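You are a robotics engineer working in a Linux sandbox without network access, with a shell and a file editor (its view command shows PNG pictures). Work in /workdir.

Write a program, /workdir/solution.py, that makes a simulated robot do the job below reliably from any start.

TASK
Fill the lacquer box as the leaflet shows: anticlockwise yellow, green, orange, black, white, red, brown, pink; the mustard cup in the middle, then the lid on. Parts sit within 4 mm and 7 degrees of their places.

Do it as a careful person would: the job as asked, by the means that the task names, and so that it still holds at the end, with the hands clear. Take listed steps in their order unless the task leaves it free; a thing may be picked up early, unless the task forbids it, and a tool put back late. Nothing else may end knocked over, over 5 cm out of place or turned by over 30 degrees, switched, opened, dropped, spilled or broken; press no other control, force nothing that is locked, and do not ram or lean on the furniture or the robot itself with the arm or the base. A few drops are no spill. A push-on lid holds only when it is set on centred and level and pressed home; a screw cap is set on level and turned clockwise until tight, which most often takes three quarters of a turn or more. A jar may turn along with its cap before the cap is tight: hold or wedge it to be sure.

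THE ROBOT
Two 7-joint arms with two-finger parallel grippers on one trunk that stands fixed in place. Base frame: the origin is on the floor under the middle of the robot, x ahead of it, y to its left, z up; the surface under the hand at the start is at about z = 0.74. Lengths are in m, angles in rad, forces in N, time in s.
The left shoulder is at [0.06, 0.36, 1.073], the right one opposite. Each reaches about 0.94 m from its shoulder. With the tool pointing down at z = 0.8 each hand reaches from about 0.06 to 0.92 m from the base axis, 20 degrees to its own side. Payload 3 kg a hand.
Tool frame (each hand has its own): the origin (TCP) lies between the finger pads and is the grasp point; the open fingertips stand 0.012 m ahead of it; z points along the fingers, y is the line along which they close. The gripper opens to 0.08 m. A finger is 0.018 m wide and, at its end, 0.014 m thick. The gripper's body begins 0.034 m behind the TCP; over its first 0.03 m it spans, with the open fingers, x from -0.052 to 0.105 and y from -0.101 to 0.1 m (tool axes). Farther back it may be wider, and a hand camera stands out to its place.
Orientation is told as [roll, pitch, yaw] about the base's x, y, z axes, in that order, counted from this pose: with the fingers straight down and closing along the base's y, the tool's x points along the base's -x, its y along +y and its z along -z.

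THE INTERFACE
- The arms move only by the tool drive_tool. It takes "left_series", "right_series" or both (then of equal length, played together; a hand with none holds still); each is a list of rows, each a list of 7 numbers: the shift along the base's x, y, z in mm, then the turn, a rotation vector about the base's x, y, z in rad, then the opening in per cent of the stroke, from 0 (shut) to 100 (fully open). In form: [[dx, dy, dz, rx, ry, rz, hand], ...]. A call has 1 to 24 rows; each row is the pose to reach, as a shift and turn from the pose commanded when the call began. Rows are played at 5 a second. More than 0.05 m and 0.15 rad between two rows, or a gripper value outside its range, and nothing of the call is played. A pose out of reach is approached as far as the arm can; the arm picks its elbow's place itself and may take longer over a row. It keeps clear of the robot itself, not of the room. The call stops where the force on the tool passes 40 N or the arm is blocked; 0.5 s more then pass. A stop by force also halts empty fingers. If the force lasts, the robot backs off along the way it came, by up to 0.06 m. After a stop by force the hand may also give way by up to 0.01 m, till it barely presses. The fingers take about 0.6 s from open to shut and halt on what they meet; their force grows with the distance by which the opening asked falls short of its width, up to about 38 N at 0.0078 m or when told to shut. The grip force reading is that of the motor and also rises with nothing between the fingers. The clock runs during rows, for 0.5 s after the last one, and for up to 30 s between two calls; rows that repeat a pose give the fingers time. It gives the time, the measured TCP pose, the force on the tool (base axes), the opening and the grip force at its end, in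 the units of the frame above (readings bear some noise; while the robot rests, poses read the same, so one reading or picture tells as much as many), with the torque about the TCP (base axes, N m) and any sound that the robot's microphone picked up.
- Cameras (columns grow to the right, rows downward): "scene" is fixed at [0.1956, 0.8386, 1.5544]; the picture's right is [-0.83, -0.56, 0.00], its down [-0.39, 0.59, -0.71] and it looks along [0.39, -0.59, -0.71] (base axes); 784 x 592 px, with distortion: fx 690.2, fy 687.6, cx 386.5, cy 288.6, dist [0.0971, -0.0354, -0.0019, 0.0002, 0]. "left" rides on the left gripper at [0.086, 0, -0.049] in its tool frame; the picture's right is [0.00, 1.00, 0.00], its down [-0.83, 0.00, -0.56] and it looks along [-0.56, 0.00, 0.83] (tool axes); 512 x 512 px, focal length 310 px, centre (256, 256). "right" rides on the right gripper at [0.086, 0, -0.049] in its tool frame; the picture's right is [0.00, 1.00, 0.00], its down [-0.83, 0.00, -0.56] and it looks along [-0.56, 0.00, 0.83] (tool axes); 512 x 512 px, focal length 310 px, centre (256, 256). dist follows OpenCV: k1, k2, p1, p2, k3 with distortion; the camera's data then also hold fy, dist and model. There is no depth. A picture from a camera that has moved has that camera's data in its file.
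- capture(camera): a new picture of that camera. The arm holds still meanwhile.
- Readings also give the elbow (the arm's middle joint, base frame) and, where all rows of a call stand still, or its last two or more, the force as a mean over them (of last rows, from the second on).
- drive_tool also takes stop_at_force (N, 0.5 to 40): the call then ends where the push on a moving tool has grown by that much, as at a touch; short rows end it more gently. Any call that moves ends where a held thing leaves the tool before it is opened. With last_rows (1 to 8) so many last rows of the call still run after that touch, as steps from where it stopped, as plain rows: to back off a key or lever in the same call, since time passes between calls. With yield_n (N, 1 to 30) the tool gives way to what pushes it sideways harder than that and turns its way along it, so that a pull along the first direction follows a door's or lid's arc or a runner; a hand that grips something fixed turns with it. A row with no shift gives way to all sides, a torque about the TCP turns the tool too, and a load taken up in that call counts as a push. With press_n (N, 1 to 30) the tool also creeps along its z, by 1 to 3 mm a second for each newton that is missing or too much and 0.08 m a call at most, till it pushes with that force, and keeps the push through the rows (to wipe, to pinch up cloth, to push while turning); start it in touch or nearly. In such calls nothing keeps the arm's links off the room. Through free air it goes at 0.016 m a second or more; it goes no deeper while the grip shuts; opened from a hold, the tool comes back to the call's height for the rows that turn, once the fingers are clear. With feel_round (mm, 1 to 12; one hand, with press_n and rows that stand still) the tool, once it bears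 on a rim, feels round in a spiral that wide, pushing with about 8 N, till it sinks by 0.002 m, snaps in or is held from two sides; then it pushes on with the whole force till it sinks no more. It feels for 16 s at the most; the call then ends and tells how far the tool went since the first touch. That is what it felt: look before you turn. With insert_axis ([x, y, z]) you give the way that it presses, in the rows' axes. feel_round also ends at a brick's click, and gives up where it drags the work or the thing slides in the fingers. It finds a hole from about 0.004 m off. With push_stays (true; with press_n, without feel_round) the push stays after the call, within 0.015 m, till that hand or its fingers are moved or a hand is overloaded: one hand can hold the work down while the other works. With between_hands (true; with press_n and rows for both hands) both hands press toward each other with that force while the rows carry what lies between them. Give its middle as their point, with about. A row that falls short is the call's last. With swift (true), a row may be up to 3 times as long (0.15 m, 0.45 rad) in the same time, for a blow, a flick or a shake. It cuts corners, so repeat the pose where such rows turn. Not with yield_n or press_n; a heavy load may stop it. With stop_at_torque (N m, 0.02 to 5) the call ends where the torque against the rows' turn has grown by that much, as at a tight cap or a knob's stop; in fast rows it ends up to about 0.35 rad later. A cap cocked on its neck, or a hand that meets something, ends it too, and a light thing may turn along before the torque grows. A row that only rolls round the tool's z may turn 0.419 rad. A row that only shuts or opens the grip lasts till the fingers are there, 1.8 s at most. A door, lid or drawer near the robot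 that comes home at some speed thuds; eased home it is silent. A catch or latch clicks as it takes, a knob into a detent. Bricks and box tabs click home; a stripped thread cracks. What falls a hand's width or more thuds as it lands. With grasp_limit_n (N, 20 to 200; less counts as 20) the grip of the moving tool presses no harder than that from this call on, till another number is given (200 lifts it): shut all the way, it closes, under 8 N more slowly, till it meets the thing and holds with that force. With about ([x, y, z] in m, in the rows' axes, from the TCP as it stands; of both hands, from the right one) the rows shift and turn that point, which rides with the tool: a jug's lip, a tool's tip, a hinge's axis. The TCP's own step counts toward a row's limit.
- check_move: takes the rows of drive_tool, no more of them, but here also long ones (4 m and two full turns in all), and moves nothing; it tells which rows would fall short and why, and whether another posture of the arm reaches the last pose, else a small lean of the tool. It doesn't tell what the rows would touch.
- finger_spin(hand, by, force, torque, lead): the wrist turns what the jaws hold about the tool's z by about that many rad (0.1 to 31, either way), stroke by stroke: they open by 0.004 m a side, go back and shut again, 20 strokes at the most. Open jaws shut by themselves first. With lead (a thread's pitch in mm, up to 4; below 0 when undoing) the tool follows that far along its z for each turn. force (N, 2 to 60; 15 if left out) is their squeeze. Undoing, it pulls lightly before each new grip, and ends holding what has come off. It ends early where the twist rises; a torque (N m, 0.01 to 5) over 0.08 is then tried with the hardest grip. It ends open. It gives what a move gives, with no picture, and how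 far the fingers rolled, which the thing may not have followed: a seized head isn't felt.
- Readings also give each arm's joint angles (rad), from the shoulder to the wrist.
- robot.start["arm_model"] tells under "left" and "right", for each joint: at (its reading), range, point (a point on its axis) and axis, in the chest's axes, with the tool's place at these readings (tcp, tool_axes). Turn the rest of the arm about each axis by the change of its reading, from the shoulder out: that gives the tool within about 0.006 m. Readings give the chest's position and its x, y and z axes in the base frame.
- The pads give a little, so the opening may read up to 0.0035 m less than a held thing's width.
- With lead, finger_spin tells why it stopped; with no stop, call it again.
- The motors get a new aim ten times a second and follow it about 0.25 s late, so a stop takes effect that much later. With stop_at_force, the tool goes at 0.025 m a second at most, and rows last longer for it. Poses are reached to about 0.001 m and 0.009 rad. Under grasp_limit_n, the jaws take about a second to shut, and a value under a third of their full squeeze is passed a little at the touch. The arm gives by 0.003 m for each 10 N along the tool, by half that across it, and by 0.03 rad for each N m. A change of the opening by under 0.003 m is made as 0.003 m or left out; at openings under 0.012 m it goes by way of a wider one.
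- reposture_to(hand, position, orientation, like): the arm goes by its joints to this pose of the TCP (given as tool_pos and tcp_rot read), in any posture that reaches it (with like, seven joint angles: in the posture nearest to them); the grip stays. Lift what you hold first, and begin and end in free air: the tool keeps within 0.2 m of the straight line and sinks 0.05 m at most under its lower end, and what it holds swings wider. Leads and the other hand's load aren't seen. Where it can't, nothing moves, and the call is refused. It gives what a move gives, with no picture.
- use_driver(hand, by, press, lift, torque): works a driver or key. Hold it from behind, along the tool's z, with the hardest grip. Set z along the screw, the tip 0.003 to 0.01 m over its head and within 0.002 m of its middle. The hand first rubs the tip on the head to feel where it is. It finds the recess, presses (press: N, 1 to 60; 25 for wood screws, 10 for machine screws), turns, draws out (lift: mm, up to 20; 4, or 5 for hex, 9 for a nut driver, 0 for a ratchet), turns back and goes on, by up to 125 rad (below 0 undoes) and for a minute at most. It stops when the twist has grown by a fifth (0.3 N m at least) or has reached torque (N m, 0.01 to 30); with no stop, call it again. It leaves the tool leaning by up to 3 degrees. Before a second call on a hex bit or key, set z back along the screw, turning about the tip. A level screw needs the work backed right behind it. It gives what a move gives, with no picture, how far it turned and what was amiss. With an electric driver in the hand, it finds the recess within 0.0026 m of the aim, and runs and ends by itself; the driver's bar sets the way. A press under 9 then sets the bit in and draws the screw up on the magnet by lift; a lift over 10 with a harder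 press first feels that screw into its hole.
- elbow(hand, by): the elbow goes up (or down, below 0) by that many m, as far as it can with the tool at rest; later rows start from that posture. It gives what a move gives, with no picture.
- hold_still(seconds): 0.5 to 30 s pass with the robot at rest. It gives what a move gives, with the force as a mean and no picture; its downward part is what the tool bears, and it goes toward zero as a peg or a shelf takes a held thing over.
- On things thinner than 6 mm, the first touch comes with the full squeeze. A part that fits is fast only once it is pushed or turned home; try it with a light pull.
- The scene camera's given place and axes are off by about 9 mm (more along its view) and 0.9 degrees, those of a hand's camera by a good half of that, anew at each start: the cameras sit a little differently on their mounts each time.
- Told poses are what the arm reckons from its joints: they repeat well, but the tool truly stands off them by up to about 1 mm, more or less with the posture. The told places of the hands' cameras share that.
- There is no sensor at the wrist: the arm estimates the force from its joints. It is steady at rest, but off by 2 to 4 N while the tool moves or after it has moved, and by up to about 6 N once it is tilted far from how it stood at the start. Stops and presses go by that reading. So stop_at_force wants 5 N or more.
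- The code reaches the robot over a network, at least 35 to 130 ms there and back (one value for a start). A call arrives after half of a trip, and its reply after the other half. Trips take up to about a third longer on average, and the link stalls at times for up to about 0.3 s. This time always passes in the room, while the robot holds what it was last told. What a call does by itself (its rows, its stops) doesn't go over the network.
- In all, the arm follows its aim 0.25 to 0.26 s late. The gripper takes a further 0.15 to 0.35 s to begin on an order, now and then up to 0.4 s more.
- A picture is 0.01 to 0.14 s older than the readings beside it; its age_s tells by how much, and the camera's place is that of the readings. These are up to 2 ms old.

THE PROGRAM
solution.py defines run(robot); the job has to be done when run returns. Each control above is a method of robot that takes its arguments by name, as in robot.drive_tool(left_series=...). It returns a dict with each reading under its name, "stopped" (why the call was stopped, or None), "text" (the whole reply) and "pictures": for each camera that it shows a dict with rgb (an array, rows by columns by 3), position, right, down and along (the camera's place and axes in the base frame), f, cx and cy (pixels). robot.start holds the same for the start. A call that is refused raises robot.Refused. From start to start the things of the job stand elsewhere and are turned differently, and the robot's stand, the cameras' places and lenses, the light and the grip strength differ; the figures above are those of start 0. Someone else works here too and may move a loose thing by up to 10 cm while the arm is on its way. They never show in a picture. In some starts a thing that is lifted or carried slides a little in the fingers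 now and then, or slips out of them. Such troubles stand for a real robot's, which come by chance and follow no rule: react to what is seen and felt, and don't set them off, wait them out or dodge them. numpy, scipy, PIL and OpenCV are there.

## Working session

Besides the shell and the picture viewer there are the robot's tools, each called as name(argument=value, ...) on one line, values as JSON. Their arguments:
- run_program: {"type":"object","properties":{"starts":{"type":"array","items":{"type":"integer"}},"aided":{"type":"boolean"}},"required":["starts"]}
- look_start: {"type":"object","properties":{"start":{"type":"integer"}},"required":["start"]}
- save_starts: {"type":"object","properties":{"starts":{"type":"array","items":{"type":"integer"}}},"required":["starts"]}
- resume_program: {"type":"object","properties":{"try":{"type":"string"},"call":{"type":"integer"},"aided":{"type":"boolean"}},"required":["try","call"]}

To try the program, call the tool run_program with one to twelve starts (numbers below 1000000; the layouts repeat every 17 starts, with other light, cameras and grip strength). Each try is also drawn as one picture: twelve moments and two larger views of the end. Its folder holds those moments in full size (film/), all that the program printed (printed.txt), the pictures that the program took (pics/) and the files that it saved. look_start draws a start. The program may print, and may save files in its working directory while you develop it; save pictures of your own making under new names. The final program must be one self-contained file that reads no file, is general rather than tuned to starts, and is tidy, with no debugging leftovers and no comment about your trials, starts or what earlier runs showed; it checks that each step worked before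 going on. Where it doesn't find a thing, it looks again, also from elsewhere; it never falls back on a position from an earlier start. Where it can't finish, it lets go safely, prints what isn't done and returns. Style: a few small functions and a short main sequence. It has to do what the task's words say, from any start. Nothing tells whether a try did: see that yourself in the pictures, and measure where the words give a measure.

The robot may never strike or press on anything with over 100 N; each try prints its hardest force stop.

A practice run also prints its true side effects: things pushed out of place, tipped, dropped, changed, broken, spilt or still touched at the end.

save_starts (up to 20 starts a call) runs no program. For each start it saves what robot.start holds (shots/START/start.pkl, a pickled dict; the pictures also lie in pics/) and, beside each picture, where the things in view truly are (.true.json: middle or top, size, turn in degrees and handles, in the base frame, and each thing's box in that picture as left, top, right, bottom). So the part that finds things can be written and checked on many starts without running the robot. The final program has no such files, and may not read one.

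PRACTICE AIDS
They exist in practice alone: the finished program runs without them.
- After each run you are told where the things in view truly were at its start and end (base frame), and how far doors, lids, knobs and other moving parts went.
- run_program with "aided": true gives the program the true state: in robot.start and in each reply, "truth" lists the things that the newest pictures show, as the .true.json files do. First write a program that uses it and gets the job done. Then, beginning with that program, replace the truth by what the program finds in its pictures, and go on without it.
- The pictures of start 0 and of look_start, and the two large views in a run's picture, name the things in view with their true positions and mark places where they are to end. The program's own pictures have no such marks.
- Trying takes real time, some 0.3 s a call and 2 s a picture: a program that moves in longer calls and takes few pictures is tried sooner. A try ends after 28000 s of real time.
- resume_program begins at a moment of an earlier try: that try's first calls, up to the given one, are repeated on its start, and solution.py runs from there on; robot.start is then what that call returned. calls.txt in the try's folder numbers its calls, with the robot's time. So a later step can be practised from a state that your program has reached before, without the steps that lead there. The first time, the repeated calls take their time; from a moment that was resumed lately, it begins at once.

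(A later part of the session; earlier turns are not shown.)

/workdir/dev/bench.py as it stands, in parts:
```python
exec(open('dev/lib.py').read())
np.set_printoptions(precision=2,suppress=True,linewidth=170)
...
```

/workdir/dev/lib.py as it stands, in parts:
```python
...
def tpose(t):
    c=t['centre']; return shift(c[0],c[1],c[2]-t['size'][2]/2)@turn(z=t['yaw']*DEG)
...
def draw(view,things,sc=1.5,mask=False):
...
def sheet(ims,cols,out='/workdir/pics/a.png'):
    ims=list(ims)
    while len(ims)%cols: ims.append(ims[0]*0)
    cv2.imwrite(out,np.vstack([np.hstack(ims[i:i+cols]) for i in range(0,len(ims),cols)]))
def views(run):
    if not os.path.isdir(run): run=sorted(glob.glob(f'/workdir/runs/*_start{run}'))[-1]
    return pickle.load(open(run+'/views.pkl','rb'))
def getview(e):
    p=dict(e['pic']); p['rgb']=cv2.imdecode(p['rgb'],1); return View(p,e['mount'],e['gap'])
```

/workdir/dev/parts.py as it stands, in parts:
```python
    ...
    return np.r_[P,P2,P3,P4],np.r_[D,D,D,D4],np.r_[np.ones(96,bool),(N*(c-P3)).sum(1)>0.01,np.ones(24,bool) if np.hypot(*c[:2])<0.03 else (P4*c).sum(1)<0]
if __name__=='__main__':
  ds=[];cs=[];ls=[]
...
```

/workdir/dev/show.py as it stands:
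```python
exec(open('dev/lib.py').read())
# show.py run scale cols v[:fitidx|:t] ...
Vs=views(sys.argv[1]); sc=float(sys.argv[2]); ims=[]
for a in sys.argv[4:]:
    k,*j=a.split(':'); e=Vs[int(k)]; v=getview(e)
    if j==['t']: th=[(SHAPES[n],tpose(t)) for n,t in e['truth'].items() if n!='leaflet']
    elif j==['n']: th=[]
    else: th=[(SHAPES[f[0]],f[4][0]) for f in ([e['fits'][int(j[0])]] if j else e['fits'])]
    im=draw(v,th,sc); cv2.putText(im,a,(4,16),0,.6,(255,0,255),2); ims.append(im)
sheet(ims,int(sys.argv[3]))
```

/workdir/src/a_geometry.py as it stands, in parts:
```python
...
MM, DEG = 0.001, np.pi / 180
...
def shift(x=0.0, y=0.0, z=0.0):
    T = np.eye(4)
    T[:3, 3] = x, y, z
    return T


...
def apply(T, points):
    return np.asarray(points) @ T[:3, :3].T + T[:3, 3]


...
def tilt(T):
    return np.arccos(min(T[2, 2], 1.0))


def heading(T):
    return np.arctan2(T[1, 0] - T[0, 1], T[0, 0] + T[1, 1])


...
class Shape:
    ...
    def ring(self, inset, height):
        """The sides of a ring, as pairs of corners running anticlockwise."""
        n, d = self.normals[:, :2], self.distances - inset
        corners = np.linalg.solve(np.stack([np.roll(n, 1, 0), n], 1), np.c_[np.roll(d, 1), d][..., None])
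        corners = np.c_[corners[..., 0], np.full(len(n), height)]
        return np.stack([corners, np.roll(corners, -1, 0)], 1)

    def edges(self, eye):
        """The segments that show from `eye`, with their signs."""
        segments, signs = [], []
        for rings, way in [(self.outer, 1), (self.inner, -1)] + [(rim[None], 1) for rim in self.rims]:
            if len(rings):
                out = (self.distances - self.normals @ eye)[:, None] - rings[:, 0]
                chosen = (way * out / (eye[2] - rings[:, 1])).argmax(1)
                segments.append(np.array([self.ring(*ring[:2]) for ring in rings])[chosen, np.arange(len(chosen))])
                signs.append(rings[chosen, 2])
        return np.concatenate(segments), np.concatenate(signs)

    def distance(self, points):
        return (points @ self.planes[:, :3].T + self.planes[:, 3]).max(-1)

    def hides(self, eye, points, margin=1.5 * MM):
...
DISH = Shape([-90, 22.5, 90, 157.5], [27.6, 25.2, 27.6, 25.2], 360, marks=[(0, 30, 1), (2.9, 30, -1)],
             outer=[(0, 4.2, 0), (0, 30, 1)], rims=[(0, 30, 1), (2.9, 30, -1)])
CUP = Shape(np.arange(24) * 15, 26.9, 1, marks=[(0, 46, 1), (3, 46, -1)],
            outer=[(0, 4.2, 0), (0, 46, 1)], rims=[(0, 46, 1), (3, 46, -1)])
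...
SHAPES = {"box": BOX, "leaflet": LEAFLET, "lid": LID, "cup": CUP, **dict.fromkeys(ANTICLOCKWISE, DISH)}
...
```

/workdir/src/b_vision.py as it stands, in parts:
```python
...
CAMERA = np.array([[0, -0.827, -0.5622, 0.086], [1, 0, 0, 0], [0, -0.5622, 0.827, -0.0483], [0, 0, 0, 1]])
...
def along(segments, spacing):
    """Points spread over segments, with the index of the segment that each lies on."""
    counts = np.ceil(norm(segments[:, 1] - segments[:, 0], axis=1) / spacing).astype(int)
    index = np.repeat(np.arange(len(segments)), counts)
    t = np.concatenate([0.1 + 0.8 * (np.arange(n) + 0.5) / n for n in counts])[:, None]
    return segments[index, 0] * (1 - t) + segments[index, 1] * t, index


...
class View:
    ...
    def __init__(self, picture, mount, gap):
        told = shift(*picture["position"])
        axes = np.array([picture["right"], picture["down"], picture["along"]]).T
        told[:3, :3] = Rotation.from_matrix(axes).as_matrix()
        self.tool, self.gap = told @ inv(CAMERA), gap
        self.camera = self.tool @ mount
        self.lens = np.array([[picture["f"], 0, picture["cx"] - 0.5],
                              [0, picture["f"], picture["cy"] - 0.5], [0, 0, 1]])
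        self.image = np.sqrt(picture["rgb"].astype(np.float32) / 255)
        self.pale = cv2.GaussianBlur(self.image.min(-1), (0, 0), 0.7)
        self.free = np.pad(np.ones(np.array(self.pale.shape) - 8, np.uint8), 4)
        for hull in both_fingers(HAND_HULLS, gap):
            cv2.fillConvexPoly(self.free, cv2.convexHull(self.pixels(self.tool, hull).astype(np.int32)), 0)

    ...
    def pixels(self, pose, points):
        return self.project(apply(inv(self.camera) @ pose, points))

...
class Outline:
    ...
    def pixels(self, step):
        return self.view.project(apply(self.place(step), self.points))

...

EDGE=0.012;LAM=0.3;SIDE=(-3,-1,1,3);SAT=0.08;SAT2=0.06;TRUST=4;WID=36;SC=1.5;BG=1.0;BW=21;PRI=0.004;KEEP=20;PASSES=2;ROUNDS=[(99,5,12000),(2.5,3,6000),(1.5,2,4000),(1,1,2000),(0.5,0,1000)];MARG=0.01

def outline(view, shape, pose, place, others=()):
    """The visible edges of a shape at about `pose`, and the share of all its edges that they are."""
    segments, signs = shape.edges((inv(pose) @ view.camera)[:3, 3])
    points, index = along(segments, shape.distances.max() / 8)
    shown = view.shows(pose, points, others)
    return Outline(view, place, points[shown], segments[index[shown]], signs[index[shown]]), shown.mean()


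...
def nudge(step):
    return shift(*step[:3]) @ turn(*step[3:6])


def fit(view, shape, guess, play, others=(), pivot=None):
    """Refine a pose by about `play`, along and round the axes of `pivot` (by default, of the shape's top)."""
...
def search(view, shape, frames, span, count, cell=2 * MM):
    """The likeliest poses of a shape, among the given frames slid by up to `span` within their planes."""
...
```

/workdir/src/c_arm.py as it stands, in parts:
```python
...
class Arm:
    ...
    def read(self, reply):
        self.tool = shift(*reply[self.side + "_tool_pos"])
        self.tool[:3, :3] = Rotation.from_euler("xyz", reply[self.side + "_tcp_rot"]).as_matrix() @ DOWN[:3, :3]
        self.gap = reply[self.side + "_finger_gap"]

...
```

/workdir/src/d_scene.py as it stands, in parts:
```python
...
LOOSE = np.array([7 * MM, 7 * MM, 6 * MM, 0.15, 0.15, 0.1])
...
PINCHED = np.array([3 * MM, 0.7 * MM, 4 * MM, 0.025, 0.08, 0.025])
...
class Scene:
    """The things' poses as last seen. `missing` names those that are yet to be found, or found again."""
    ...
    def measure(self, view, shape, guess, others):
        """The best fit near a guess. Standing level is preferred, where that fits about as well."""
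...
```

```bash
cd /workdir; for s in 0 2 4 8; do echo "== $s"; grep -B4 -A1 EVENT runs/007_start$s/log.txt | cut -c1-190; done
```

```text
== 0
[98 196s] PLAN green right cost 0.0 grip (0.0,0.0,30.0 y0.0 t0.0) open 0.072 spot (395.2,120.0,740.0 y0.0 t0.0)
[102 207s]   v37 refresh green True q1.00 s0.88 v1.00 (771.3,-118.0,748.6 y20.7 t0.2) err(0.3,-0.0,-0.4 y-0.3 t0) 
[102 207s]   v37 refresh pink True q0.98 s0.84 v1.00 (771.7,2.4,749.1 y0.1 t0.1) err(-0.3,-0.6,0.1 y0.1 t0) 
[104 209s]   v38 refresh green False q0.75 s0.64 v1.00 (770.6,-118.2,748.4 y20.7 t0.0) err(-0.4,-0.2,-0.6 y-0.3 t0) 
[104 209s] EVENT approach green
[104 209s] END green seated False (359.4,-123.8,-10.5 y65.6 t0.3)
--
[159 317s]   v58 refresh box True q1.00 s0.78 v0.38 (655.4,274.9,748.9 y-0.3 t0.1) err(0.4,-0.1,-0.1 y-0.3 t0) 
[160 322s]   call left ['stopped in row 21 (left hand): the force on the tool changed by as much as was asked; the commanded pose now l'] F [-1.1, 4.9, -0.4]
[160 322s]   move left False {'stride': 0.003, 'stop_at_force': 8} off (1.1,-0.1,8.9 y0.3 t0.2) F [-1.1, 4.9, -0.4]
[160 322s]   lowered (-0.1,0.1,7.4 y0.3 t0.2)
[160 322s] EVENT lower
[162 323s]   v59 held red q0.92 s0.86 v0.66 gap 0.0547 change (-0.0,0.0,-0.0 y0.1 t0.0) at (707.4,325.2,821.2 y134.5 t0.4) err(-1.5,1.3,0.2 y0.5 t1)
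[162 323s]   v59 refresh box True q0.97 s0.75 v0.36 (655.6,274.9,748.8 y-0.1 t0.1) err(0.6,-0.1,-0.2 y-0.1 t0) 
[163 329s]   call left ['stopped in row 23 (left hand): the force on the tool changed by as much as was asked; the commanded pose now l'] F [-2.0, 0.8, 1.1]
[163 329s]   move left False {'stride': 0.003, 'stop_at_force': 8} off (0.2,-0.4,4.4 y0.1 t0.7) F [-2.0, 0.8, 1.1]
[163 329s]   lowered (0.1,0.1,2.9 y0.1 t0.7)
[163 329s] EVENT lower
[165 330s]   v60 held red q0.93 s0.82 v0.69 gap 0.0547 change (-2.5,-1.0,-3.0 y-0.9 t1.1) at (710.0,325.9,817.9 y134.2 t1.1) err(1.2,-0.2,-1.1 y-0.8 t2)
--
[192 386s]   lowered (-0.7,0.6,-0.3 y0.1 t0.1)
[195 389s]   v71 refresh cup True q1.00 s0.99 v0.86 (655.1,274.7,759.7 y134.5 t0.2) err(-0.8,0.7,0.7 y-0.0 t0) 
[195 389s] END cup seated True (-0.1,-0.6,0.6 y134.4 t0.2)
[197 392s]   v72 refresh box False q0.00 s-1.00 v0.00 (655.2,275.3,749.0 y0.1 t0.0) err(0.2,0.3,0.0 y0.1 t0) 
[197 392s] EVENT not filled
[199 393s]  v73 discover 0 left: ['box']
== 2
[33 71s]   v12 refresh black True q0.99 s0.82 v0.81 (805.4,83.1,748.3 y-10.2 t0.0) err(0.4,0.1,-0.7 y-0.2 t0) 
[33 71s]   v12 refresh red False q1.00 s0.82 v0.55 (715.7,-113.6,749.8 y-45.0 t0.2) err(-1.2,0.3,0.8 y0.0 t0) 
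[33 71s]   v12 refresh cup True q0.98 s0.77 v0.89 (704.1,89.4,749.4 y-0.2 t0.0) err(-0.9,-0.6,0.4 y-0.0 t0) 
[35 73s]   v13 refresh yellow False q0.45 s0.29 v0.94 (707.8,24.2,760.7 y-5.9 t19.0) err(-46.5,5.1,10.9 y-2.9 t0) MISSING
[35 73s] EVENT approach yellow
[35 73s] END yellow seated False (271.9,72.4,-10.2 y90.0 t0.1)
--
[196 396s]   v70 refresh red True q0.89 s0.84 v0.86 (756.0,326.0,760.3 y135.1 t0.0) err(-0.9,-1.0,1.3 y0.1 t0) 
[196 396s]   v70 refresh pink True q1.00 s0.94 v0.86 (654.2,326.4,760.7 y-135.2 t0.1) err(0.1,-0.6,1.7 y-0.2 t0) 
[196 396s]   v70 refresh cup True q1.00 s0.94 v1.00 (705.4,274.1,762.0 y-47.0 t0.0) err(-0.6,0.1,3.0 y-0.0 t0) 
[198 402s]   v71 refresh box False q0.00 s-1.00 v0.00 (705.3,274.6,749.0 y-0.5 t0.0) err(0.3,-0.4,0.0 y-0.5 t0) 
[198 402s] EVENT not filled
[200 406s]  v72 discover 0 left: ['box']
== 4
[44 91s] END yellow seated True (0.2,-0.5,0.8 y-0.8 t0.8)
[44 91s] PLAN orange left cost 0.0 grip (0.0,0.0,30.0 y0.0 t0.0) open 0.072 spot False
[46 95s]   v17 refresh orange True q1.00 s0.96 v1.00 (597.4,-98.9,749.0 y-115.3 t0.2) err(-0.6,-0.8,0.0 y-0.3 t0) 
[48 96s]   v18 refresh orange False q0.19 s0.15 v1.00 (599.6,-100.3,740.3 y-108.2 t0.0) err(-59.5,-15.3,-8.7 y-0.2 t0) MISSING
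[48 96s] EVENT approach orange
[48 96s] END orange seated False (-160.0,-299.7,-9.9 y-115.6 t0.2)
== 8
[104 258s] END yellow seated True (0.4,-0.2,0.6 y-0.3 t0.0)
[104 258s] PLAN orange left cost 0.0 grip (0.0,0.0,30.0 y180.0 t0.0) open 0.072 spot False
[106 261s]   v41 refresh orange True q1.00 s0.79 v1.00 (343.9,-138.3,739.5 y29.7 t0.1) err(-0.1,-0.3,-0.5 y-0.3 t0) 
[108 263s]   v42 refresh orange False q0.69 s0.48 v1.00 (344.0,-138.0,739.8 y29.7 t0.1) err(0.0,-0.1,-0.2 y-0.3 t0) 
[108 263s] EVENT approach orange
[108 263s] END orange seated False (-310.7,-189.9,-19.6 y29.8 t0.1)
```

```bash
cd /workdir && grep -n "lid\|box" runs/007_start8/log.txt | tail -42 | cut -c1-170; tail -25 runs/007_start4/log.txt | cut -c1-170
```

```text
4:[15 24s]       found box (655.8,123.8,748.0 y-0.2 t0.3) err(0.7,-1.1,-1.0 y-0.2 t0)
5:[19 33s] mount_from_box [-3.2 -0.5 15.6] [0.42 0.17 0.07] 0.88 (654.9,124.0,748.9 y-0.1 t0.0) err(-0.1,-1.0,-0.1 y-0.1 t0)
8:[23 40s]  v8 discover 0 left: ['black', 'brown', 'cup', 'green', 'lid', 'orange', 'pink', 'red', 'white', 'yellow']
10:[25 46s]       found lid (654.8,388.6,749.1 y-0.0 t0.2) err(-0.2,-1.2,0.1 y-0.0 t0)
57:[100 249s]   v39 refresh box True q0.96 s0.81 v0.48 (654.9,123.9,748.7 y-0.1 t0.1) err(-0.1,-1.1,-0.3 y-0.1 t0) 
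75:[122 292s]   v47 refresh box True q1.00 s0.74 v0.42 (654.8,123.7,749.1 y-0.1 t0.1) err(-0.2,-1.3,0.1 y-0.1 t0) 
86:[135 317s]   v52 refresh box True q1.00 s0.79 v0.46 (654.5,124.2,748.9 y-0.2 t0.1) err(-0.5,-0.8,-0.1 y-0.2 t0) 
95:[149 345s]   v57 refresh box True q0.95 s0.79 v0.44 (654.8,123.5,748.4 y-0.1 t0.0) err(-0.2,-1.5,-0.6 y-0.1 t0) 
118:[179 409s]   v67 refresh box True q0.97 s0.77 v0.38 (655.0,123.6,749.2 y-0.0 t0.1) err(-0.0,-1.4,0.2 y-0.0 t0) 
139:[208 468s]   v77 refresh box True q0.97 s0.74 v0.33 (655.1,123.9,748.7 y-0.1 t0.1) err(0.1,-1.1,-0.3 y-0.1 t0) 
158:[237 527s]   v87 refresh box True q0.95 s0.79 v0.40 (654.8,123.8,748.8 y-0.2 t0.1) err(-0.2,-1.2,-0.2 y-0.2 t0) 
175:[266 587s]   v97 refresh box True q1.00 s0.74 v0.34 (655.1,123.3,748.9 y-0.1 t0.1) err(0.1,-1.7,-0.1 y-0.1 t0) 
186:[279 609s]   v102 refresh box True q0.88 s0.54 v0.17 (655.0,123.6,749.0 y-0.2 t0.0) err(0.0,-1.4,-0.0 y-0.2 t0) 
192:[285 621s]   v104 refresh box True q0.92 s0.71 v0.25 (655.4,123.2,749.1 y-0.7 t0.0) err(0.4,-1.8,0.1 y-0.7 t0) 
202:[285 621s] PLAN lid left cost 0.0 grip (0.0,0.0,70.0 y0.0 t0.0) open 0.060 spot False
203:[287 626s]   v105 refresh lid True q0.97 s0.74 v0.81 (654.8,388.5,749.4 y-0.1 t0.1) err(-0.2,-1.4,0.4 y-0.1 t0) 
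204:[289 628s]   v106 refresh lid True q0.96 s0.77 v0.39 (655.1,388.9,749.5 y-0.0 t0.1) err(0.0,-1.0,0.5 y-0.0 t0) 
205:[292 633s]   v107 held lid q0.78 s0.55 v0.15 gap 0.0276 change (-2.3,0.8,0.2 y0.9 t0.3) at (652.5,389.5,749.8 y0.6 t0.4) err(-2.8,-0.3,0.8 y0.6 t0)
206:[294 636s]   v108 held lid q0.71 s0.60 v0.16 gap 0.0276 change (1.4,-0.6,-0.7 y-0.5 t0.4) at (656.9,121.9,819.7 y-1.1 t0.5) err(-1.4,-0.9,-0.3 y-0.1 t0)
207:[294 636s]   v108 refresh box True q0.77 s0.57 v0.14 (655.4,123.2,749.2 y-0.1 t0.0) err(0.4,-1.8,0.2 y-0.1 t0) 
211:[298 645s]   v109 refresh lid True q0.88 s0.65 v0.83 (656.4,123.1,761.4 y-0.2 t0.1) err(0.4,-0.8,0.4 y-0.2 t0) 
212:[298 645s] END lid seated True (0.9,-0.1,1.2 y-0.2 t0.2)
[200 394s]   v72 held cup q0.87 s0.73 v0.73 gap 0.053 change (-0.3,-0.1,-0.1 y-0.2 t0.5) at (754.4,89.4,748.8 y1.5 t0.4) err(-0.6,-0.8,-0.2 y0.0 t0)
[202 397s]   v73 held cup q0.92 s0.85 v0.73 gap 0.053 change (-0.1,-0.1,0.1 y-0.2 t0.3) at (753.8,274.5,821.5 y-45.2 t0.5) err(-1.0,-0.6,-0.5 y-0.0 t1)
[202 397s]   v73 refresh box True q0.92 s0.83 v0.26 (754.4,274.5,748.9 y0.1 t0.0) err(-0.6,-0.5,-0.1 y0.1 t0) 
[203 402s]   lowered (0.6,1.1,-0.0 y-0.2 t0.1)
[206 406s]   v74 refresh cup True q1.00 s1.00 v0.86 (754.8,274.2,759.2 y-45.6 t0.0) err(-1.1,-0.8,0.2 y-0.0 t0) 
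[206 406s] END cup seated True (0.4,-0.3,0.2 y-45.6 t0.1)
[208 408s]   v75 refresh box True q1.00 s0.90 v0.22 (754.3,273.7,748.6 y1.1 t0.0) err(-0.7,-1.3,-0.4 y1.1 t0) 
[208 408s]   v75 refresh yellow True q1.00 s0.99 v0.95 (682.2,273.0,759.5 y-90.0 t0.1) err(-0.8,-1.0,0.5 y-0.0 t0) 
[208 408s]   v75 refresh orange True q1.00 s0.99 v0.86 (755.5,201.0,759.5 y0.0 t0.1) err(-0.5,-0.0,0.5 y0.0 t0) 
[208 408s]   v75 refresh white True q1.00 s0.98 v0.77 (826.3,274.5,759.3 y90.2 t0.1) err(-1.6,-0.5,0.3 y0.2 t0) 
[208 408s]   v75 refresh brown True q1.00 s1.00 v0.86 (754.9,345.7,759.2 y-179.9 t0.0) err(-1.1,-1.3,0.2 y0.1 t0) 
[208 408s]   v75 refresh green True q1.00 s0.99 v0.86 (703.5,223.3,759.6 y-45.0 t0.0) err(-0.5,-0.7,0.6 y0.0 t0) 
[208 408s]   v75 refresh black True q1.00 s1.00 v0.86 (805.9,223.0,759.4 y45.8 t0.0) err(-1.1,-0.0,0.4 y-0.2 t0) 
[208 408s]   v75 refresh red True q1.00 s0.99 v0.86 (805.2,325.3,759.1 y135.4 t0.1) err(-0.8,-0.7,0.1 y0.4 t0) 
[208 408s]   v75 refresh pink True q1.00 s1.00 v0.86 (703.2,324.3,759.4 y-135.1 t0.0) err(-0.8,-0.7,0.4 y-0.1 t0) 
[208 408s]   v75 refresh cup True q1.00 s0.99 v0.92 (755.0,274.0,759.6 y-44.4 t0.0) err(-1.0,-0.9,0.6 y0.0 t0) 
[208 408s] PLAN lid left cost 0.0 grip (0.0,0.0,70.0 y0.0 t0.0) open 0.060 spot False
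[210 413s]   v76 refresh lid True q0.92 s0.83 v0.92 (678.4,532.0,749.6 y0.1 t0.3) err(-0.4,-0.0,0.6 y0.1 t0) 
[212 414s]   v77 refresh lid True q1.00 s0.89 v0.59 (678.5,531.7,749.5 y0.1 t0.1) err(-0.5,-0.3,0.5 y0.1 t0) 
[215 420s]   v78 held lid q0.80 s0.70 v0.27 gap 0.0278 change (-0.8,0.1,-0.0 y0.1 t0.5) at (678.0,532.3,749.0 y-0.0 t0.5) err(-1.4,0.4,0.0 y-0.0 t0)
[217 423s]   v79 held lid q0.88 s0.81 v0.27 gap 0.0278 change (0.0,-0.0,0.0 y-0.1 t0.0) at (754.6,273.3,821.4 y1.1 t0.2) err(-1.5,0.2,0.4 y0.1 t0)
[217 423s]   v79 refresh box True q0.96 s0.91 v0.25 (754.8,274.4,750.2 y0.1 t0.0) err(-0.2,-0.6,1.2 y0.1 t0) 
[218 428s]   lowered (1.0,0.3,-0.1 y-0.0 t0.3)
[221 432s]   v80 refresh lid True q0.90 s0.78 v0.85 (755.5,274.0,761.4 y0.2 t0.1) err(-0.5,-0.9,0.4 y0.2 t0) 
[221 432s] END lid seated True (0.7,-0.4,0.1 y0.1 t0.1)
```

```bash
cd /workdir && sed -n 1,50p runs/007_start8/log.txt | cut -c1-150; grep -n "v57\|v58\|v59\|v60\|v61\|lowered" runs/007_start0/log.txt | cut -c1-170
```

```text
[7 11s] mount_from_fingers [-1.3  3.2 -3.9] [ 0.1   0.22 -0.22] 0.92
[13 20s] mount_from_fingers [-3.2 -1.  15.9] [0.01 0.15 0.09] 0.73
[15 24s]  v4 discover 0 left: []
[15 24s]       found box (655.8,123.8,748.0 y-0.2 t0.3) err(0.7,-1.1,-1.0 y-0.2 t0)
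[19 33s] mount_from_box [-3.2 -0.5 15.6] [0.42 0.17 0.07] 0.88 (654.9,124.0,748.9 y-0.1 t0.0) err(-0.1,-1.0,-0.1 y-0.1 t0)
[21 36s]  v7 discover left: []
[21 36s]       found leaflet (956.1,113.0,842.2 y0.0 t60.0) 
[23 40s]  v8 discover 0 left: ['black', 'brown', 'cup', 'green', 'lid', 'orange', 'pink', 'red', 'white', 'yellow']
[25 46s]  v9 discover 0 left: ['black', 'brown', 'cup', 'green', 'orange', 'pink', 'red', 'white', 'yellow']
[25 46s]       found lid (654.8,388.6,749.1 y-0.0 t0.2) err(-0.2,-1.2,0.1 y-0.0 t0)
[28 57s]  v10 discover 0 left: ['brown', 'orange', 'red', 'white']
[28 57s]       found pink (818.5,-158.2,750.0 y-177.0 t0.3) err(1.4,-1.1,1.0 y-0.0 t0)
[28 57s]       found cup (684.0,-39.4,749.5 y0.4 t0.3) err(1.9,-0.5,0.5 y-0.0 t0)
[28 57s]       found black (774.0,-60.9,749.5 y-0.3 t0.2) err(2.0,-0.8,0.5 y-0.3 t0)
[28 57s]       found green (786.6,-240.7,748.9 y-176.7 t0.3) err(1.5,-1.6,-0.1 y0.3 t0)
[28 57s]       found yellow (681.6,-140.3,749.3 y-19.0 t0.2) err(1.6,-0.3,0.3 y0.0 t0)
[30 63s]  v11 discover 0 left: ['brown', 'orange', 'red']
[30 63s]       found white (502.5,-57.1,748.7 y-131.5 t3.8) err(2.2,-1.2,-0.4 y-0.5 t0)
[32 69s]  v12 discover 0 left: ['brown', 'orange']
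[32 69s]       found red (666.4,-285.3,749.0 y168.2 t0.1) err(1.4,-0.3,-0.0 y0.2 t0)
[34 74s]  v13 discover 0 left: ['brown', 'orange']
[37 84s]  v14 discover 0 left: ['brown', 'orange']
[40 92s]  v15 discover 0 left: ['brown', 'orange']
[42 96s]  v16 discover 0 left: ['orange']
[42 96s]       found brown (539.5,-234.2,749.2 y-0.3 t0.1) err(1.5,-0.2,0.2 y-0.3 t0)
[45 104s]  v17 discover 0 left: ['orange']
[48 112s]  v18 discover 0 left: ['orange']
[51 121s]  v19 discover 0 left: ['orange']
[53 126s]  v20 discover 0 left: ['orange']
[55 132s]  v21 discover 0 left: ['orange']
[58 142s]  v22 discover 0 left: ['orange']
[60 147s]  v23 discover 0 left: ['orange']
[62 152s]  v24 discover 0 left: ['orange']
[64 156s]  v25 discover 0 left: ['orange']
[67 166s]  v26 discover 0 left: ['orange']
[70 174s]  v27 discover 0 left: ['orange']
[72 177s]  v28 discover 0 left: ['orange']
[75 184s]  v29 discover 0 left: ['orange']
[78 192s]  v30 discover 0 left: ['orange']
[81 200s]  v31 discover 0 left: ['orange']
[83 206s]  v32 discover 0 left: ['orange']
[83 206s]  v32 discover 0.02 left: ['orange']
[85 212s]  v33 discover 0 left: ['orange']
[85 212s]  v33 discover 0.02 left: ['orange']
[88 223s]  v34 discover 0 left: ['orange']
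[88 223s]  v34 discover 0.02 left: ['orange']
[90 229s]  v35 discover 0 left: []
[90 229s]       found orange (344.7,-138.5,739.2 y29.5 t0.2) err(0.7,-0.5,-0.8 y-0.5 t0)
[90 229s]  v35 discover 0.02 left: []
[90 229s] PLAN yellow left cost 0.7 grip (-6.0,0.0,30.0 y0.0 t0.0) open 0.072 spot False
30:[42 96s]   lowered (0.2,1.1,-0.7 y-0.1 t0.1)
41:[55 119s]   lowered (0.4,0.4,0.3 y-0.1 t0.1)
52:[68 143s]   lowered (-0.6,-1.6,-0.0 y0.1 t0.1)
62:[81 165s]   lowered (-0.6,0.6,-0.1 y0.2 t0.1)
72:[95 193s]   lowered (0.7,0.6,-0.8 y0.2 t0.1)
91:[119 242s]   lowered (-1.1,-0.5,-0.2 y-0.2 t0.2)
100:[134 275s]   lowered (0.4,-0.5,-0.4 y0.1 t0.6)
111:[147 296s]   lowered (-0.7,0.1,-0.1 y-0.1 t0.3)
117:[157 312s]   v57 held red q0.84 s0.62 v0.67 gap 0.0547 change (2.7,0.1,-0.3 y0.7 t1.3) at (637.6,-151.6,747.8 y70.8 t11.7) err(0.5,1.4,0.5 y0.8 t11)
118:[159 317s]   v58 held red q0.93 s0.86 v0.66 gap 0.0547 change (0.2,0.5,0.7 y-0.2 t0.7) at (705.8,328.3,821.2 y134.9 t0.6) err(-1.4,1.3,0.2 y0.9 t1)
119:[159 317s]   v58 refresh box True q1.00 s0.78 v0.38 (655.4,274.9,748.9 y-0.3 t0.1) err(0.4,-0.1,-0.1 y-0.3 t0) 
122:[160 322s]   lowered (-0.1,0.1,7.4 y0.3 t0.2)
124:[162 323s]   v59 held red q0.92 s0.86 v0.66 gap 0.0547 change (-0.0,0.0,-0.0 y0.1 t0.0) at (707.4,325.2,821.2 y134.5 t0.4) err(-1.5,1.3,0.2 y0.5 t1)
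125:[162 323s]   v59 refresh box True q0.97 s0.75 v0.36 (655.6,274.9,748.8 y-0.1 t0.1) err(0.6,-0.1,-0.2 y-0.1 t0) 
128:[163 329s]   lowered (0.1,0.1,2.9 y0.1 t0.7)
130:[165 330s]   v60 held red q0.93 s0.82 v0.69 gap 0.0547 change (-2.5,-1.0,-3.0 y-0.9 t1.1) at (710.0,325.9,817.9 y134.2 t1.1) err(1.2,-0.2,-1.1 y-0.8 t2)
131:[165 330s]   v60 refresh box True q0.97 s0.77 v0.36 (655.5,274.7,749.0 y-0.1 t0.1) err(0.5,-0.3,-0.0 y-0.1 t0) 
132:[166 336s]   lowered (-0.1,0.5,-0.6 y-0.2 t0.1)
133:[169 339s]   v61 refresh red True q1.00 s0.99 v0.87 (705.4,326.7,759.2 y135.1 t0.1) err(0.5,0.7,0.2 y0.1 t0) 
143:[179 361s]   lowered (-0.9,-0.9,1.2 y-0.3 t0.2)
154:[192 386s]   lowered (-0.7,0.6,-0.3 y0.1 t0.1)
```

```bash
cd /workdir && cat > dev/stats.py <<'EOF'
import re,sys,glob,numpy as np
# summary of fits vs truth in the logs of runs
R=[];H=[];L=[]
for d in sorted(sum((glob.glob('runs/'+p+'*') for p in sys.argv[1:]),[])):
    for l in open(d+'/log.txt'):
        m=re.search(r'v(\d+) (refresh|held) (\w+) (True|False)? ?q([\d.]+) s([-\d.]+) v([\d.]+).* t([\d.]+)\) err\(([-\d.]+),([-\d.]+),([-\d.]+) y([-\d.]+) t(\d+)',l)
        if m:
            g=m.groups(); r=(d[5:],int(g[0]),g[2],g[3],*map(float,g[4:]))
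            (R if g[1]=='refresh' else H).append(r)
        m=re.search(r'lowered \(([-\d.]+),([-\d.]+),([-\d.]+)',l)
        if m: L.append(list(map(float,m.groups())))
for nm,A in (('refresh',R),('held',H)):
  for kind in ('dish','cup','box','lid'):
    B=[r for r in A if (r[2] if r[2] in('cup','box','lid') else 'dish')==kind and r[6]>.1]
    if not B: continue
    bad=lambda r: np.hypot(r[8],r[9])>3 or abs(r[10])>3.5 or abs(r[7]-r[12])>3.5 or abs(r[11])>3
    G=np.array([r[4:] for r in B if not bad(r)])
    print(nm,kind,len(B),'good q',np.percentile(G[:,0],[0,2,10,50]).round(2),'xy',np.percentile(np.hypot(G[:,4],G[:,5]),[50,90,100]).round(1))
    for r in B:
        if (bad(r) and (r[3]!='False' or r[6]>.6)) or (not bad(r) and r[3]=='False' and r[6]>.6): print('    ','BAD' if bad(r) else 'rej',*r)
L=np.array(L); print('lowered',len(L),'high',L[L[:,2]>1.5,2])
EOF
python3 dev/stats.py 007; python3 dev/show.py runs/007_start0 1.5 2 38 58 59 60
```

```text
refresh dish 182 good q [0.69 0.83 0.89 1.  ] xy [0.9 1.4 2.4]
     rej 007_start0 38 green False 0.75 0.64 1.0 0.0 -0.4 -0.2 -0.6 -0.3 0.0
     BAD 007_start2 13 yellow False 0.45 0.29 0.94 19.0 -46.5 5.1 10.9 -2.9 0.0
     BAD 007_start2 70 black True 0.91 0.89 0.86 1.5 -2.0 0.9 3.6 0.4 0.0
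     BAD 007_start4 18 orange False 0.19 0.15 1.0 0.0 -59.5 -15.3 -8.7 -0.2 0.0
     rej 007_start8 42 orange False 0.69 0.48 1.0 0.1 0.0 -0.1 -0.2 -0.3 0.0
     BAD 007_start8 60 green True 0.9 0.8 1.0 1.1 2.6 1.3 -4.6 0.6 0.0
     BAD 007_start8 90 pink True 0.88 0.68 1.0 0.2 4.2 2.3 -7.3 0.1 0.0
refresh cup 25 good q [0.94 0.94 0.96 0.99] xy [1.1 1.5 1.7]
refresh box 43 good q [0.76 0.77 0.86 0.97] xy [0.7 1.5 1.8]
refresh lid 6 good q [0.88 0.88 0.89 0.94] xy [0.9 1.2 1.4]
held dish 88 good q [0.61 0.67 0.78 0.91] xy [1.  2.  2.8]
     BAD 007_start2 27 white None 0.77 0.41 0.64 7.2 0.3 0.5 0.5 -3.3 0.0
held cup 8 good q [0.82 0.82 0.83 0.9 ] xy [1.1 1.2 1.4]
held lid 4 good q [0.71 0.71 0.73 0.79] xy [1.6 2.5 2.8]
lowered 51 high [7.4 2.9 2.4]
```

View /workdir/pics/a.png

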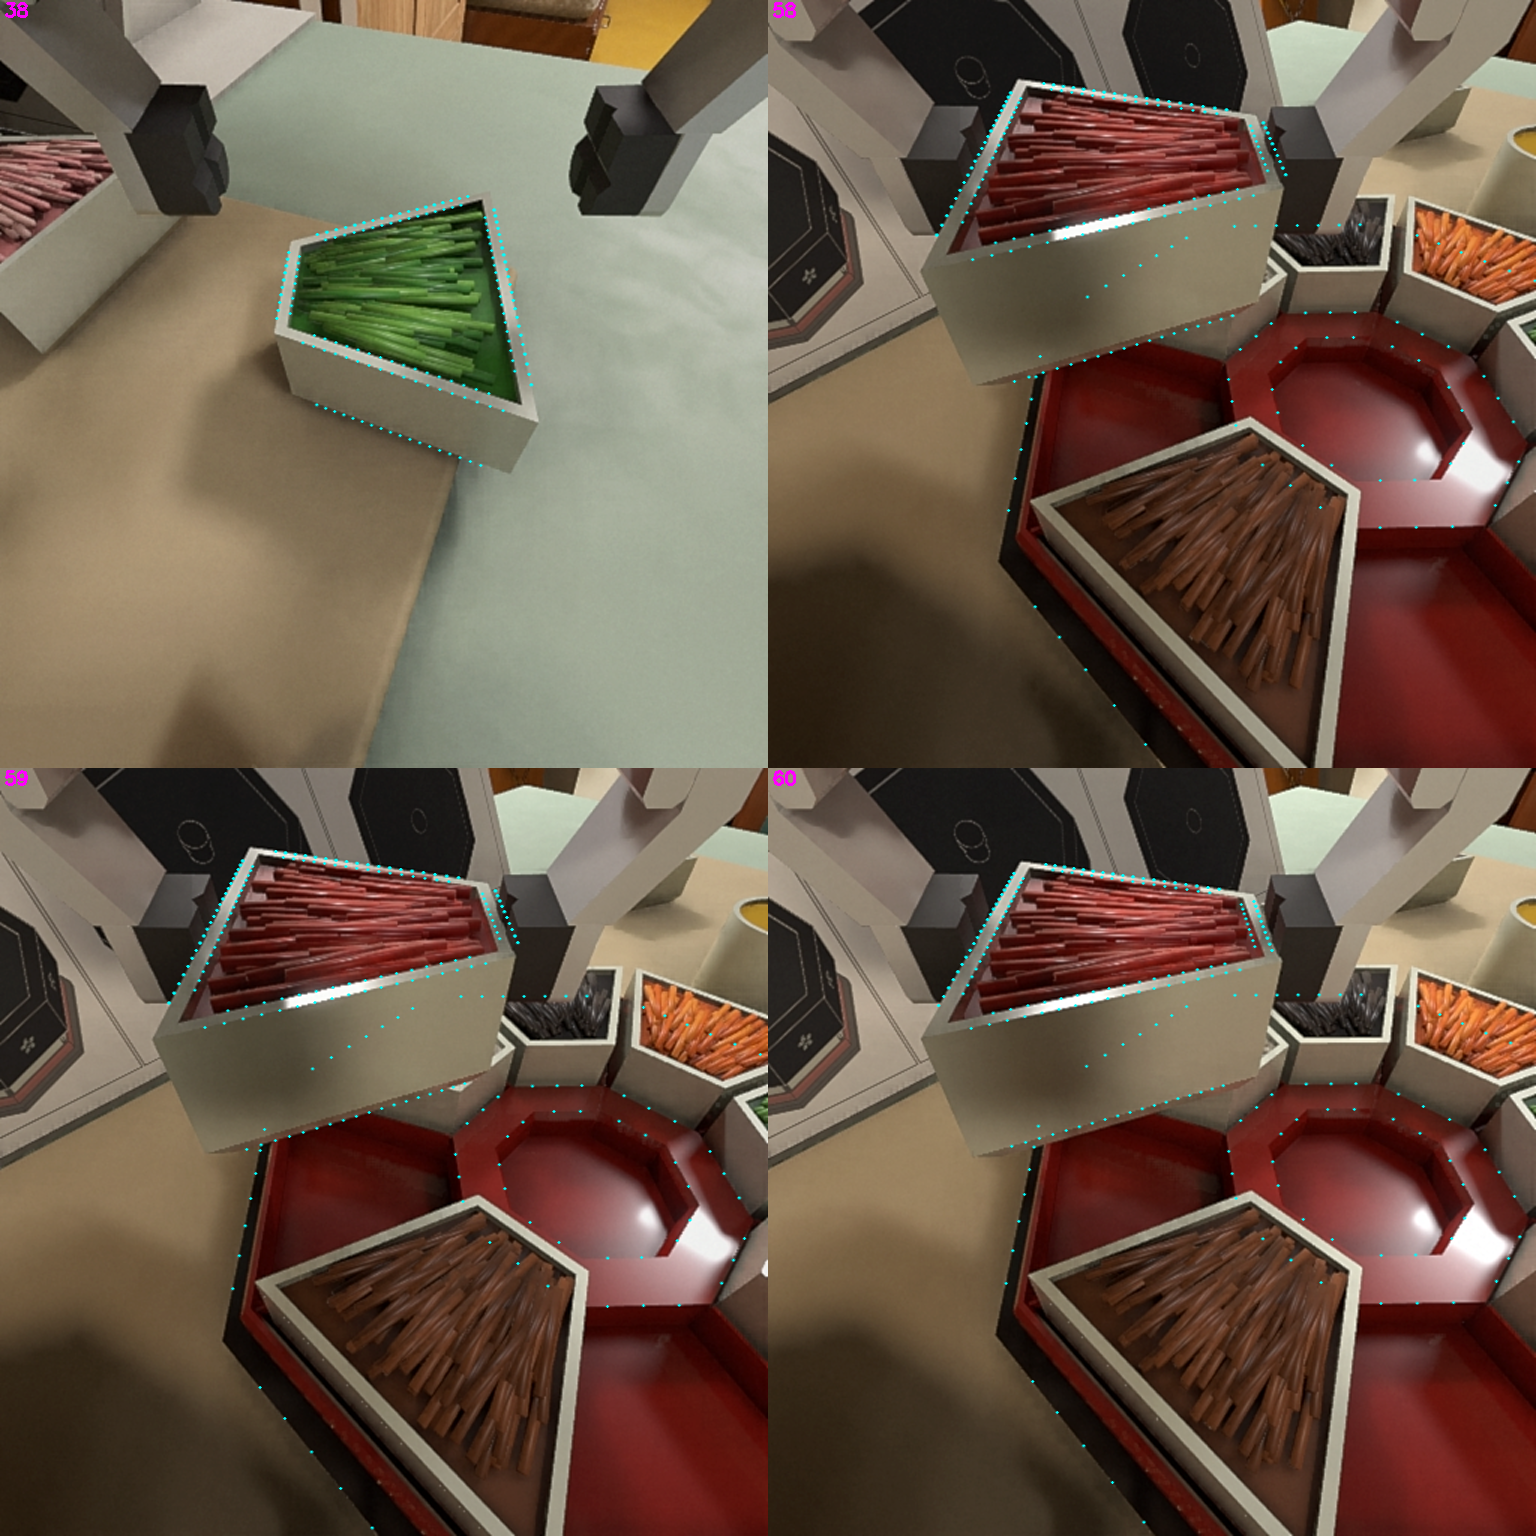

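```bash
cd /workdir && python3 - <<'EOF'
s=open('src/a_geometry.py').read()
s=s.replace('''                signs.append(rings[chosen, 2])
        return''','''                signs.append(rings[chosen, 2])
        if len(self.outer) > 1 and VERT:
            facing = self.normals @ eye > self.distances
            segments.append(np.stack([self.ring(*ring[:2])[facing != np.roll(facing, 1), 0] for ring in self.outer[:2]], 1))
            signs.append(np.zeros(len(segments[-1])))
        return''')
open('src/a_geometry.py','w').write(s)
s=open('src/b_vision.py').read()
s=s.replace("EDGE=0.012;","VERT=1;END=0.1;DIV=8;EDGE=0.012;").replace("0.1 + 0.8 * (np.arange(n) + 0.5) / n","END + (1 - 2 * END) * (np.arange(n) + 0.5) / n").replace("shape.distances.max() / 8","shape.distances.max() / DIV")
open('src/b_vision.py','w').write(s)
EOF
cat > dev/b2.py <<'EOF'
exec(open('dev/lib.py').read())
np.set_printoptions(precision=2,suppress=True,linewidth=170)
import multiprocessing as mp
# cases: the part nearest the tool in each close view; held ones are fitted with PINCHED, others with Scene.measure
def load(pats):
    C=[]
    for run in sorted(sum((glob.glob('runs/'+p+'*') for p in pats),[])):
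        for k,e in enumerate(views(run)):
            T={n:tpose(t) for n,t in e['truth'].items() if n!='leaflet'}; P=[n for n in T if SHAPES[n] in (DISH,CUP)]
            if not P or k<8: continue
            tool=shift(*e['pic']['position']); tool[:3,:3]=np.array([e['pic'][a] for a in('right','down','along')]).T; tool=tool@inv(CAMERA)
            n=min(P,key=lambda n:norm(T[n][:3,3]-tool[:3,3])); d=norm(apply(T[n],[0,0,SHAPES[n].height])-tool[:3,3])
            if d>.11 or (e['truth'][n].get('tilt') or 0)>1: continue
            held=d<.02 and e['gap']<.0555
            if d<.02 and not held: continue
            C.append((run[5:],k,n,e,T,held))
    return C
def one(a):
    i,sig=a; run,k,n,e,T,held=C[i]; v=getview(e); sh=SHAPES[n]; rng=np.random.default_rng(i)
    oth=[(SHAPES[m],p) for m,p in T.items() if m not in(n,'lid')]
    if held:
        g=v.tool@nudge(rng.normal(0,1,6)*PINCHED*sig)@inv(v.tool)@T[n]; f=fit(v,sh,g,PINCHED,oth,v.tool)
    else:
        S=Scene(); S.poses={m:p for m,p in T.items()}; top=T[n]@shift(z=sh.height)
        f=S.measure(v,sh,top@nudge(rng.normal(0,1,6)*LOOSE*sig*.6)@shift(z=-sh.height),oth)
    D=inv(T[n])@f.pose; er=(apply(f.pose,[0,0,sh.height/2])-apply(T[n],[0,0,sh.height/2]))*1e3
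    return (*er,tilt(D)/DEG,abs(heading(D))/DEG*(sh is not CUP),f.agree,f.score),f.pose
def bench(sig,show=0):
    t=time.time()
    with mp.Pool(2) as p: O=p.map(one,[(i,sig) for i in range(len(C))],8)
    R=np.array([o[0] for o in O]); key=np.array([c[0]+c[3]['side'] for c in C]); H=np.array([c[5] for c in C])
    for u in set(key): R[key==u,:3]-=np.median(R[key==u,:3],0)
    xy=np.hypot(R[:,0],R[:,1]); bad=(xy>2.0)|(abs(R[:,2])>2.5)|(R[:,3]>2.5)|(R[:,4]>2)
    print(f' sig {sig}',*[f"| {nm} {m.sum()} bad {(bad&m).sum()} gross {((xy>4)&m).sum()} xy {np.percentile(xy[m],[50,90])} q {np.percentile(R[m&~bad,5],[0,3,50])}" for nm,m in(('held',H),('rest',~H))],f'{time.time()-t:.0f}s')
    if show:
        ims=[]
        for i in np.where(bad)[0][np.argsort(-xy[bad])][:show]:
            print('    ',C[i][:3],C[i][5],R[i]); v=getview(C[i][3]); sh=SHAPES[C[i][2]]; P=O[i][1]
            c=v.pixels(P,[0,0,sh.height*.6]); r=min(max(np.abs(v.pixels(P,sh.ring(0,sh.height)[:,0])-c).max()*1.15,40),220); sc=250/r
            im=cv2.getRectSubPix(draw(v,[(sh,P)],sc),(500,500),tuple(map(float,(511.5-c)*sc))); cv2.putText(im,f'{C[i][0]} {C[i][1]} q{R[i,5]:.2f}',(4,16),0,.6,(255,0,255),2); ims.append(im)
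        if ims: sheet(ims,4)
if __name__=='__main__':
    C=load(sys.argv[1].split(','))
    for setting in sys.argv[2:]:
        old=dict(globals()); show=0; sigs=(.3,1); exec(setting); print(setting)
        for sig in sigs: bench(sig,show)
        globals().update({k:v for k,v in old.items() if k.isupper()})
EOF
export OMP_NUM_THREADS=1 OPENBLAS_NUM_THREADS=1; python3 dev/b2.py 006,007 'VERT=0' 'VERT=1' 'END=0.04' 'LAM=0' 'LAM=0;END=0.04;show=8;sigs=[.6]'
```

```text
VERT=0
 sig 0.3 | held 114 bad 12 gross 1 xy [0.62 1.84] q [0.62 0.73 0.91] | rest 205 bad 3 gross 0 xy [0.5  1.01] q [0.69 0.83 1.  ] 40s
 sig 1 | held 114 bad 21 gross 4 xy [0.68 2.15] q [0.67 0.74 0.91] | rest 205 bad 4 gross 0 xy [0.5  1.06] q [0.69 0.83 1.  ] 40s
VERT=1
 sig 0.3 | held 114 bad 4 gross 1 xy [0.51 1.31] q [0.6  0.72 0.9 ] | rest 205 bad 3 gross 0 xy [0.47 1.  ] q [0.71 0.83 0.99] 35s
 sig 1 | held 114 bad 14 gross 2 xy [0.55 1.43] q [0.7  0.73 0.9 ] | rest 205 bad 2 gross 0 xy [0.47 0.97] q [0.71 0.84 0.99] 23s
END=0.04
 sig 0.3 | held 114 bad 5 gross 1 xy [0.53 1.33] q [0.57 0.72 0.89] | rest 205 bad 2 gross 0 xy [0.45 0.95] q [0.73 0.82 0.99] 23s
 sig 1 | held 114 bad 13 gross 1 xy [0.57 1.46] q [0.66 0.75 0.89] | rest 205 bad 3 gross 1 xy [0.46 0.96] q [0.73 0.82 0.99] 23s
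LAM=0
 sig 0.3 | held 114 bad 10 gross 1 xy [0.55 1.34] q [0.54 0.59 0.86] | rest 205 bad 1 gross 0 xy [0.47 0.96] q [0.71 0.82 0.99] 24s
 sig 1 | held 114 bad 20 gross 3 xy [0.58 1.79] q [0.57 0.68 0.86] | rest 205 bad 3 gross 0 xy [0.47 0.97] q [0.71 0.84 0.99] 24s
LAM=0;END=0.04;show=8;sigs=[.6]
 sig 0.6 | held 114 bad 11 gross 1 xy [0.52 1.18] q [0.56 0.62 0.86] | rest 205 bad 2 gross 0 xy [0.46 0.91] q [0.73 0.81 0.99] 24s
     ('007_start2', 38, 'green') True [-3.96 -0.55  0.96  1.16  0.97  0.84  0.69]
     ('007_start8', 76, 'black') True [ 2.18  2.43 -0.98  0.74  0.36  0.78  0.59]
     ('007_start4', 33, 'brown') True [-2.61  1.62 -4.65  2.31  0.66  0.59  0.54]
     ('007_start8', 60, 'green') False [ 2.34  1.59 -5.7   0.27  0.34  0.84  0.73]
     ('007_start8', 90, 'pink') False [ 2.25  1.51 -5.14  0.71  0.07  0.87  0.71]
     ('007_start2', 27, 'white') True [-2.41 -0.35 -1.19  0.68  0.75  0.55  0.29]
     ('007_start8', 82, 'red') True [-1.92  0.37 -2.3   5.7   1.18  0.6   0.5 ]
     ('007_start0', 34, 'brown') True [ 1.62 -0.62 -3.07  2.13  0.92  0.78  0.68]
```

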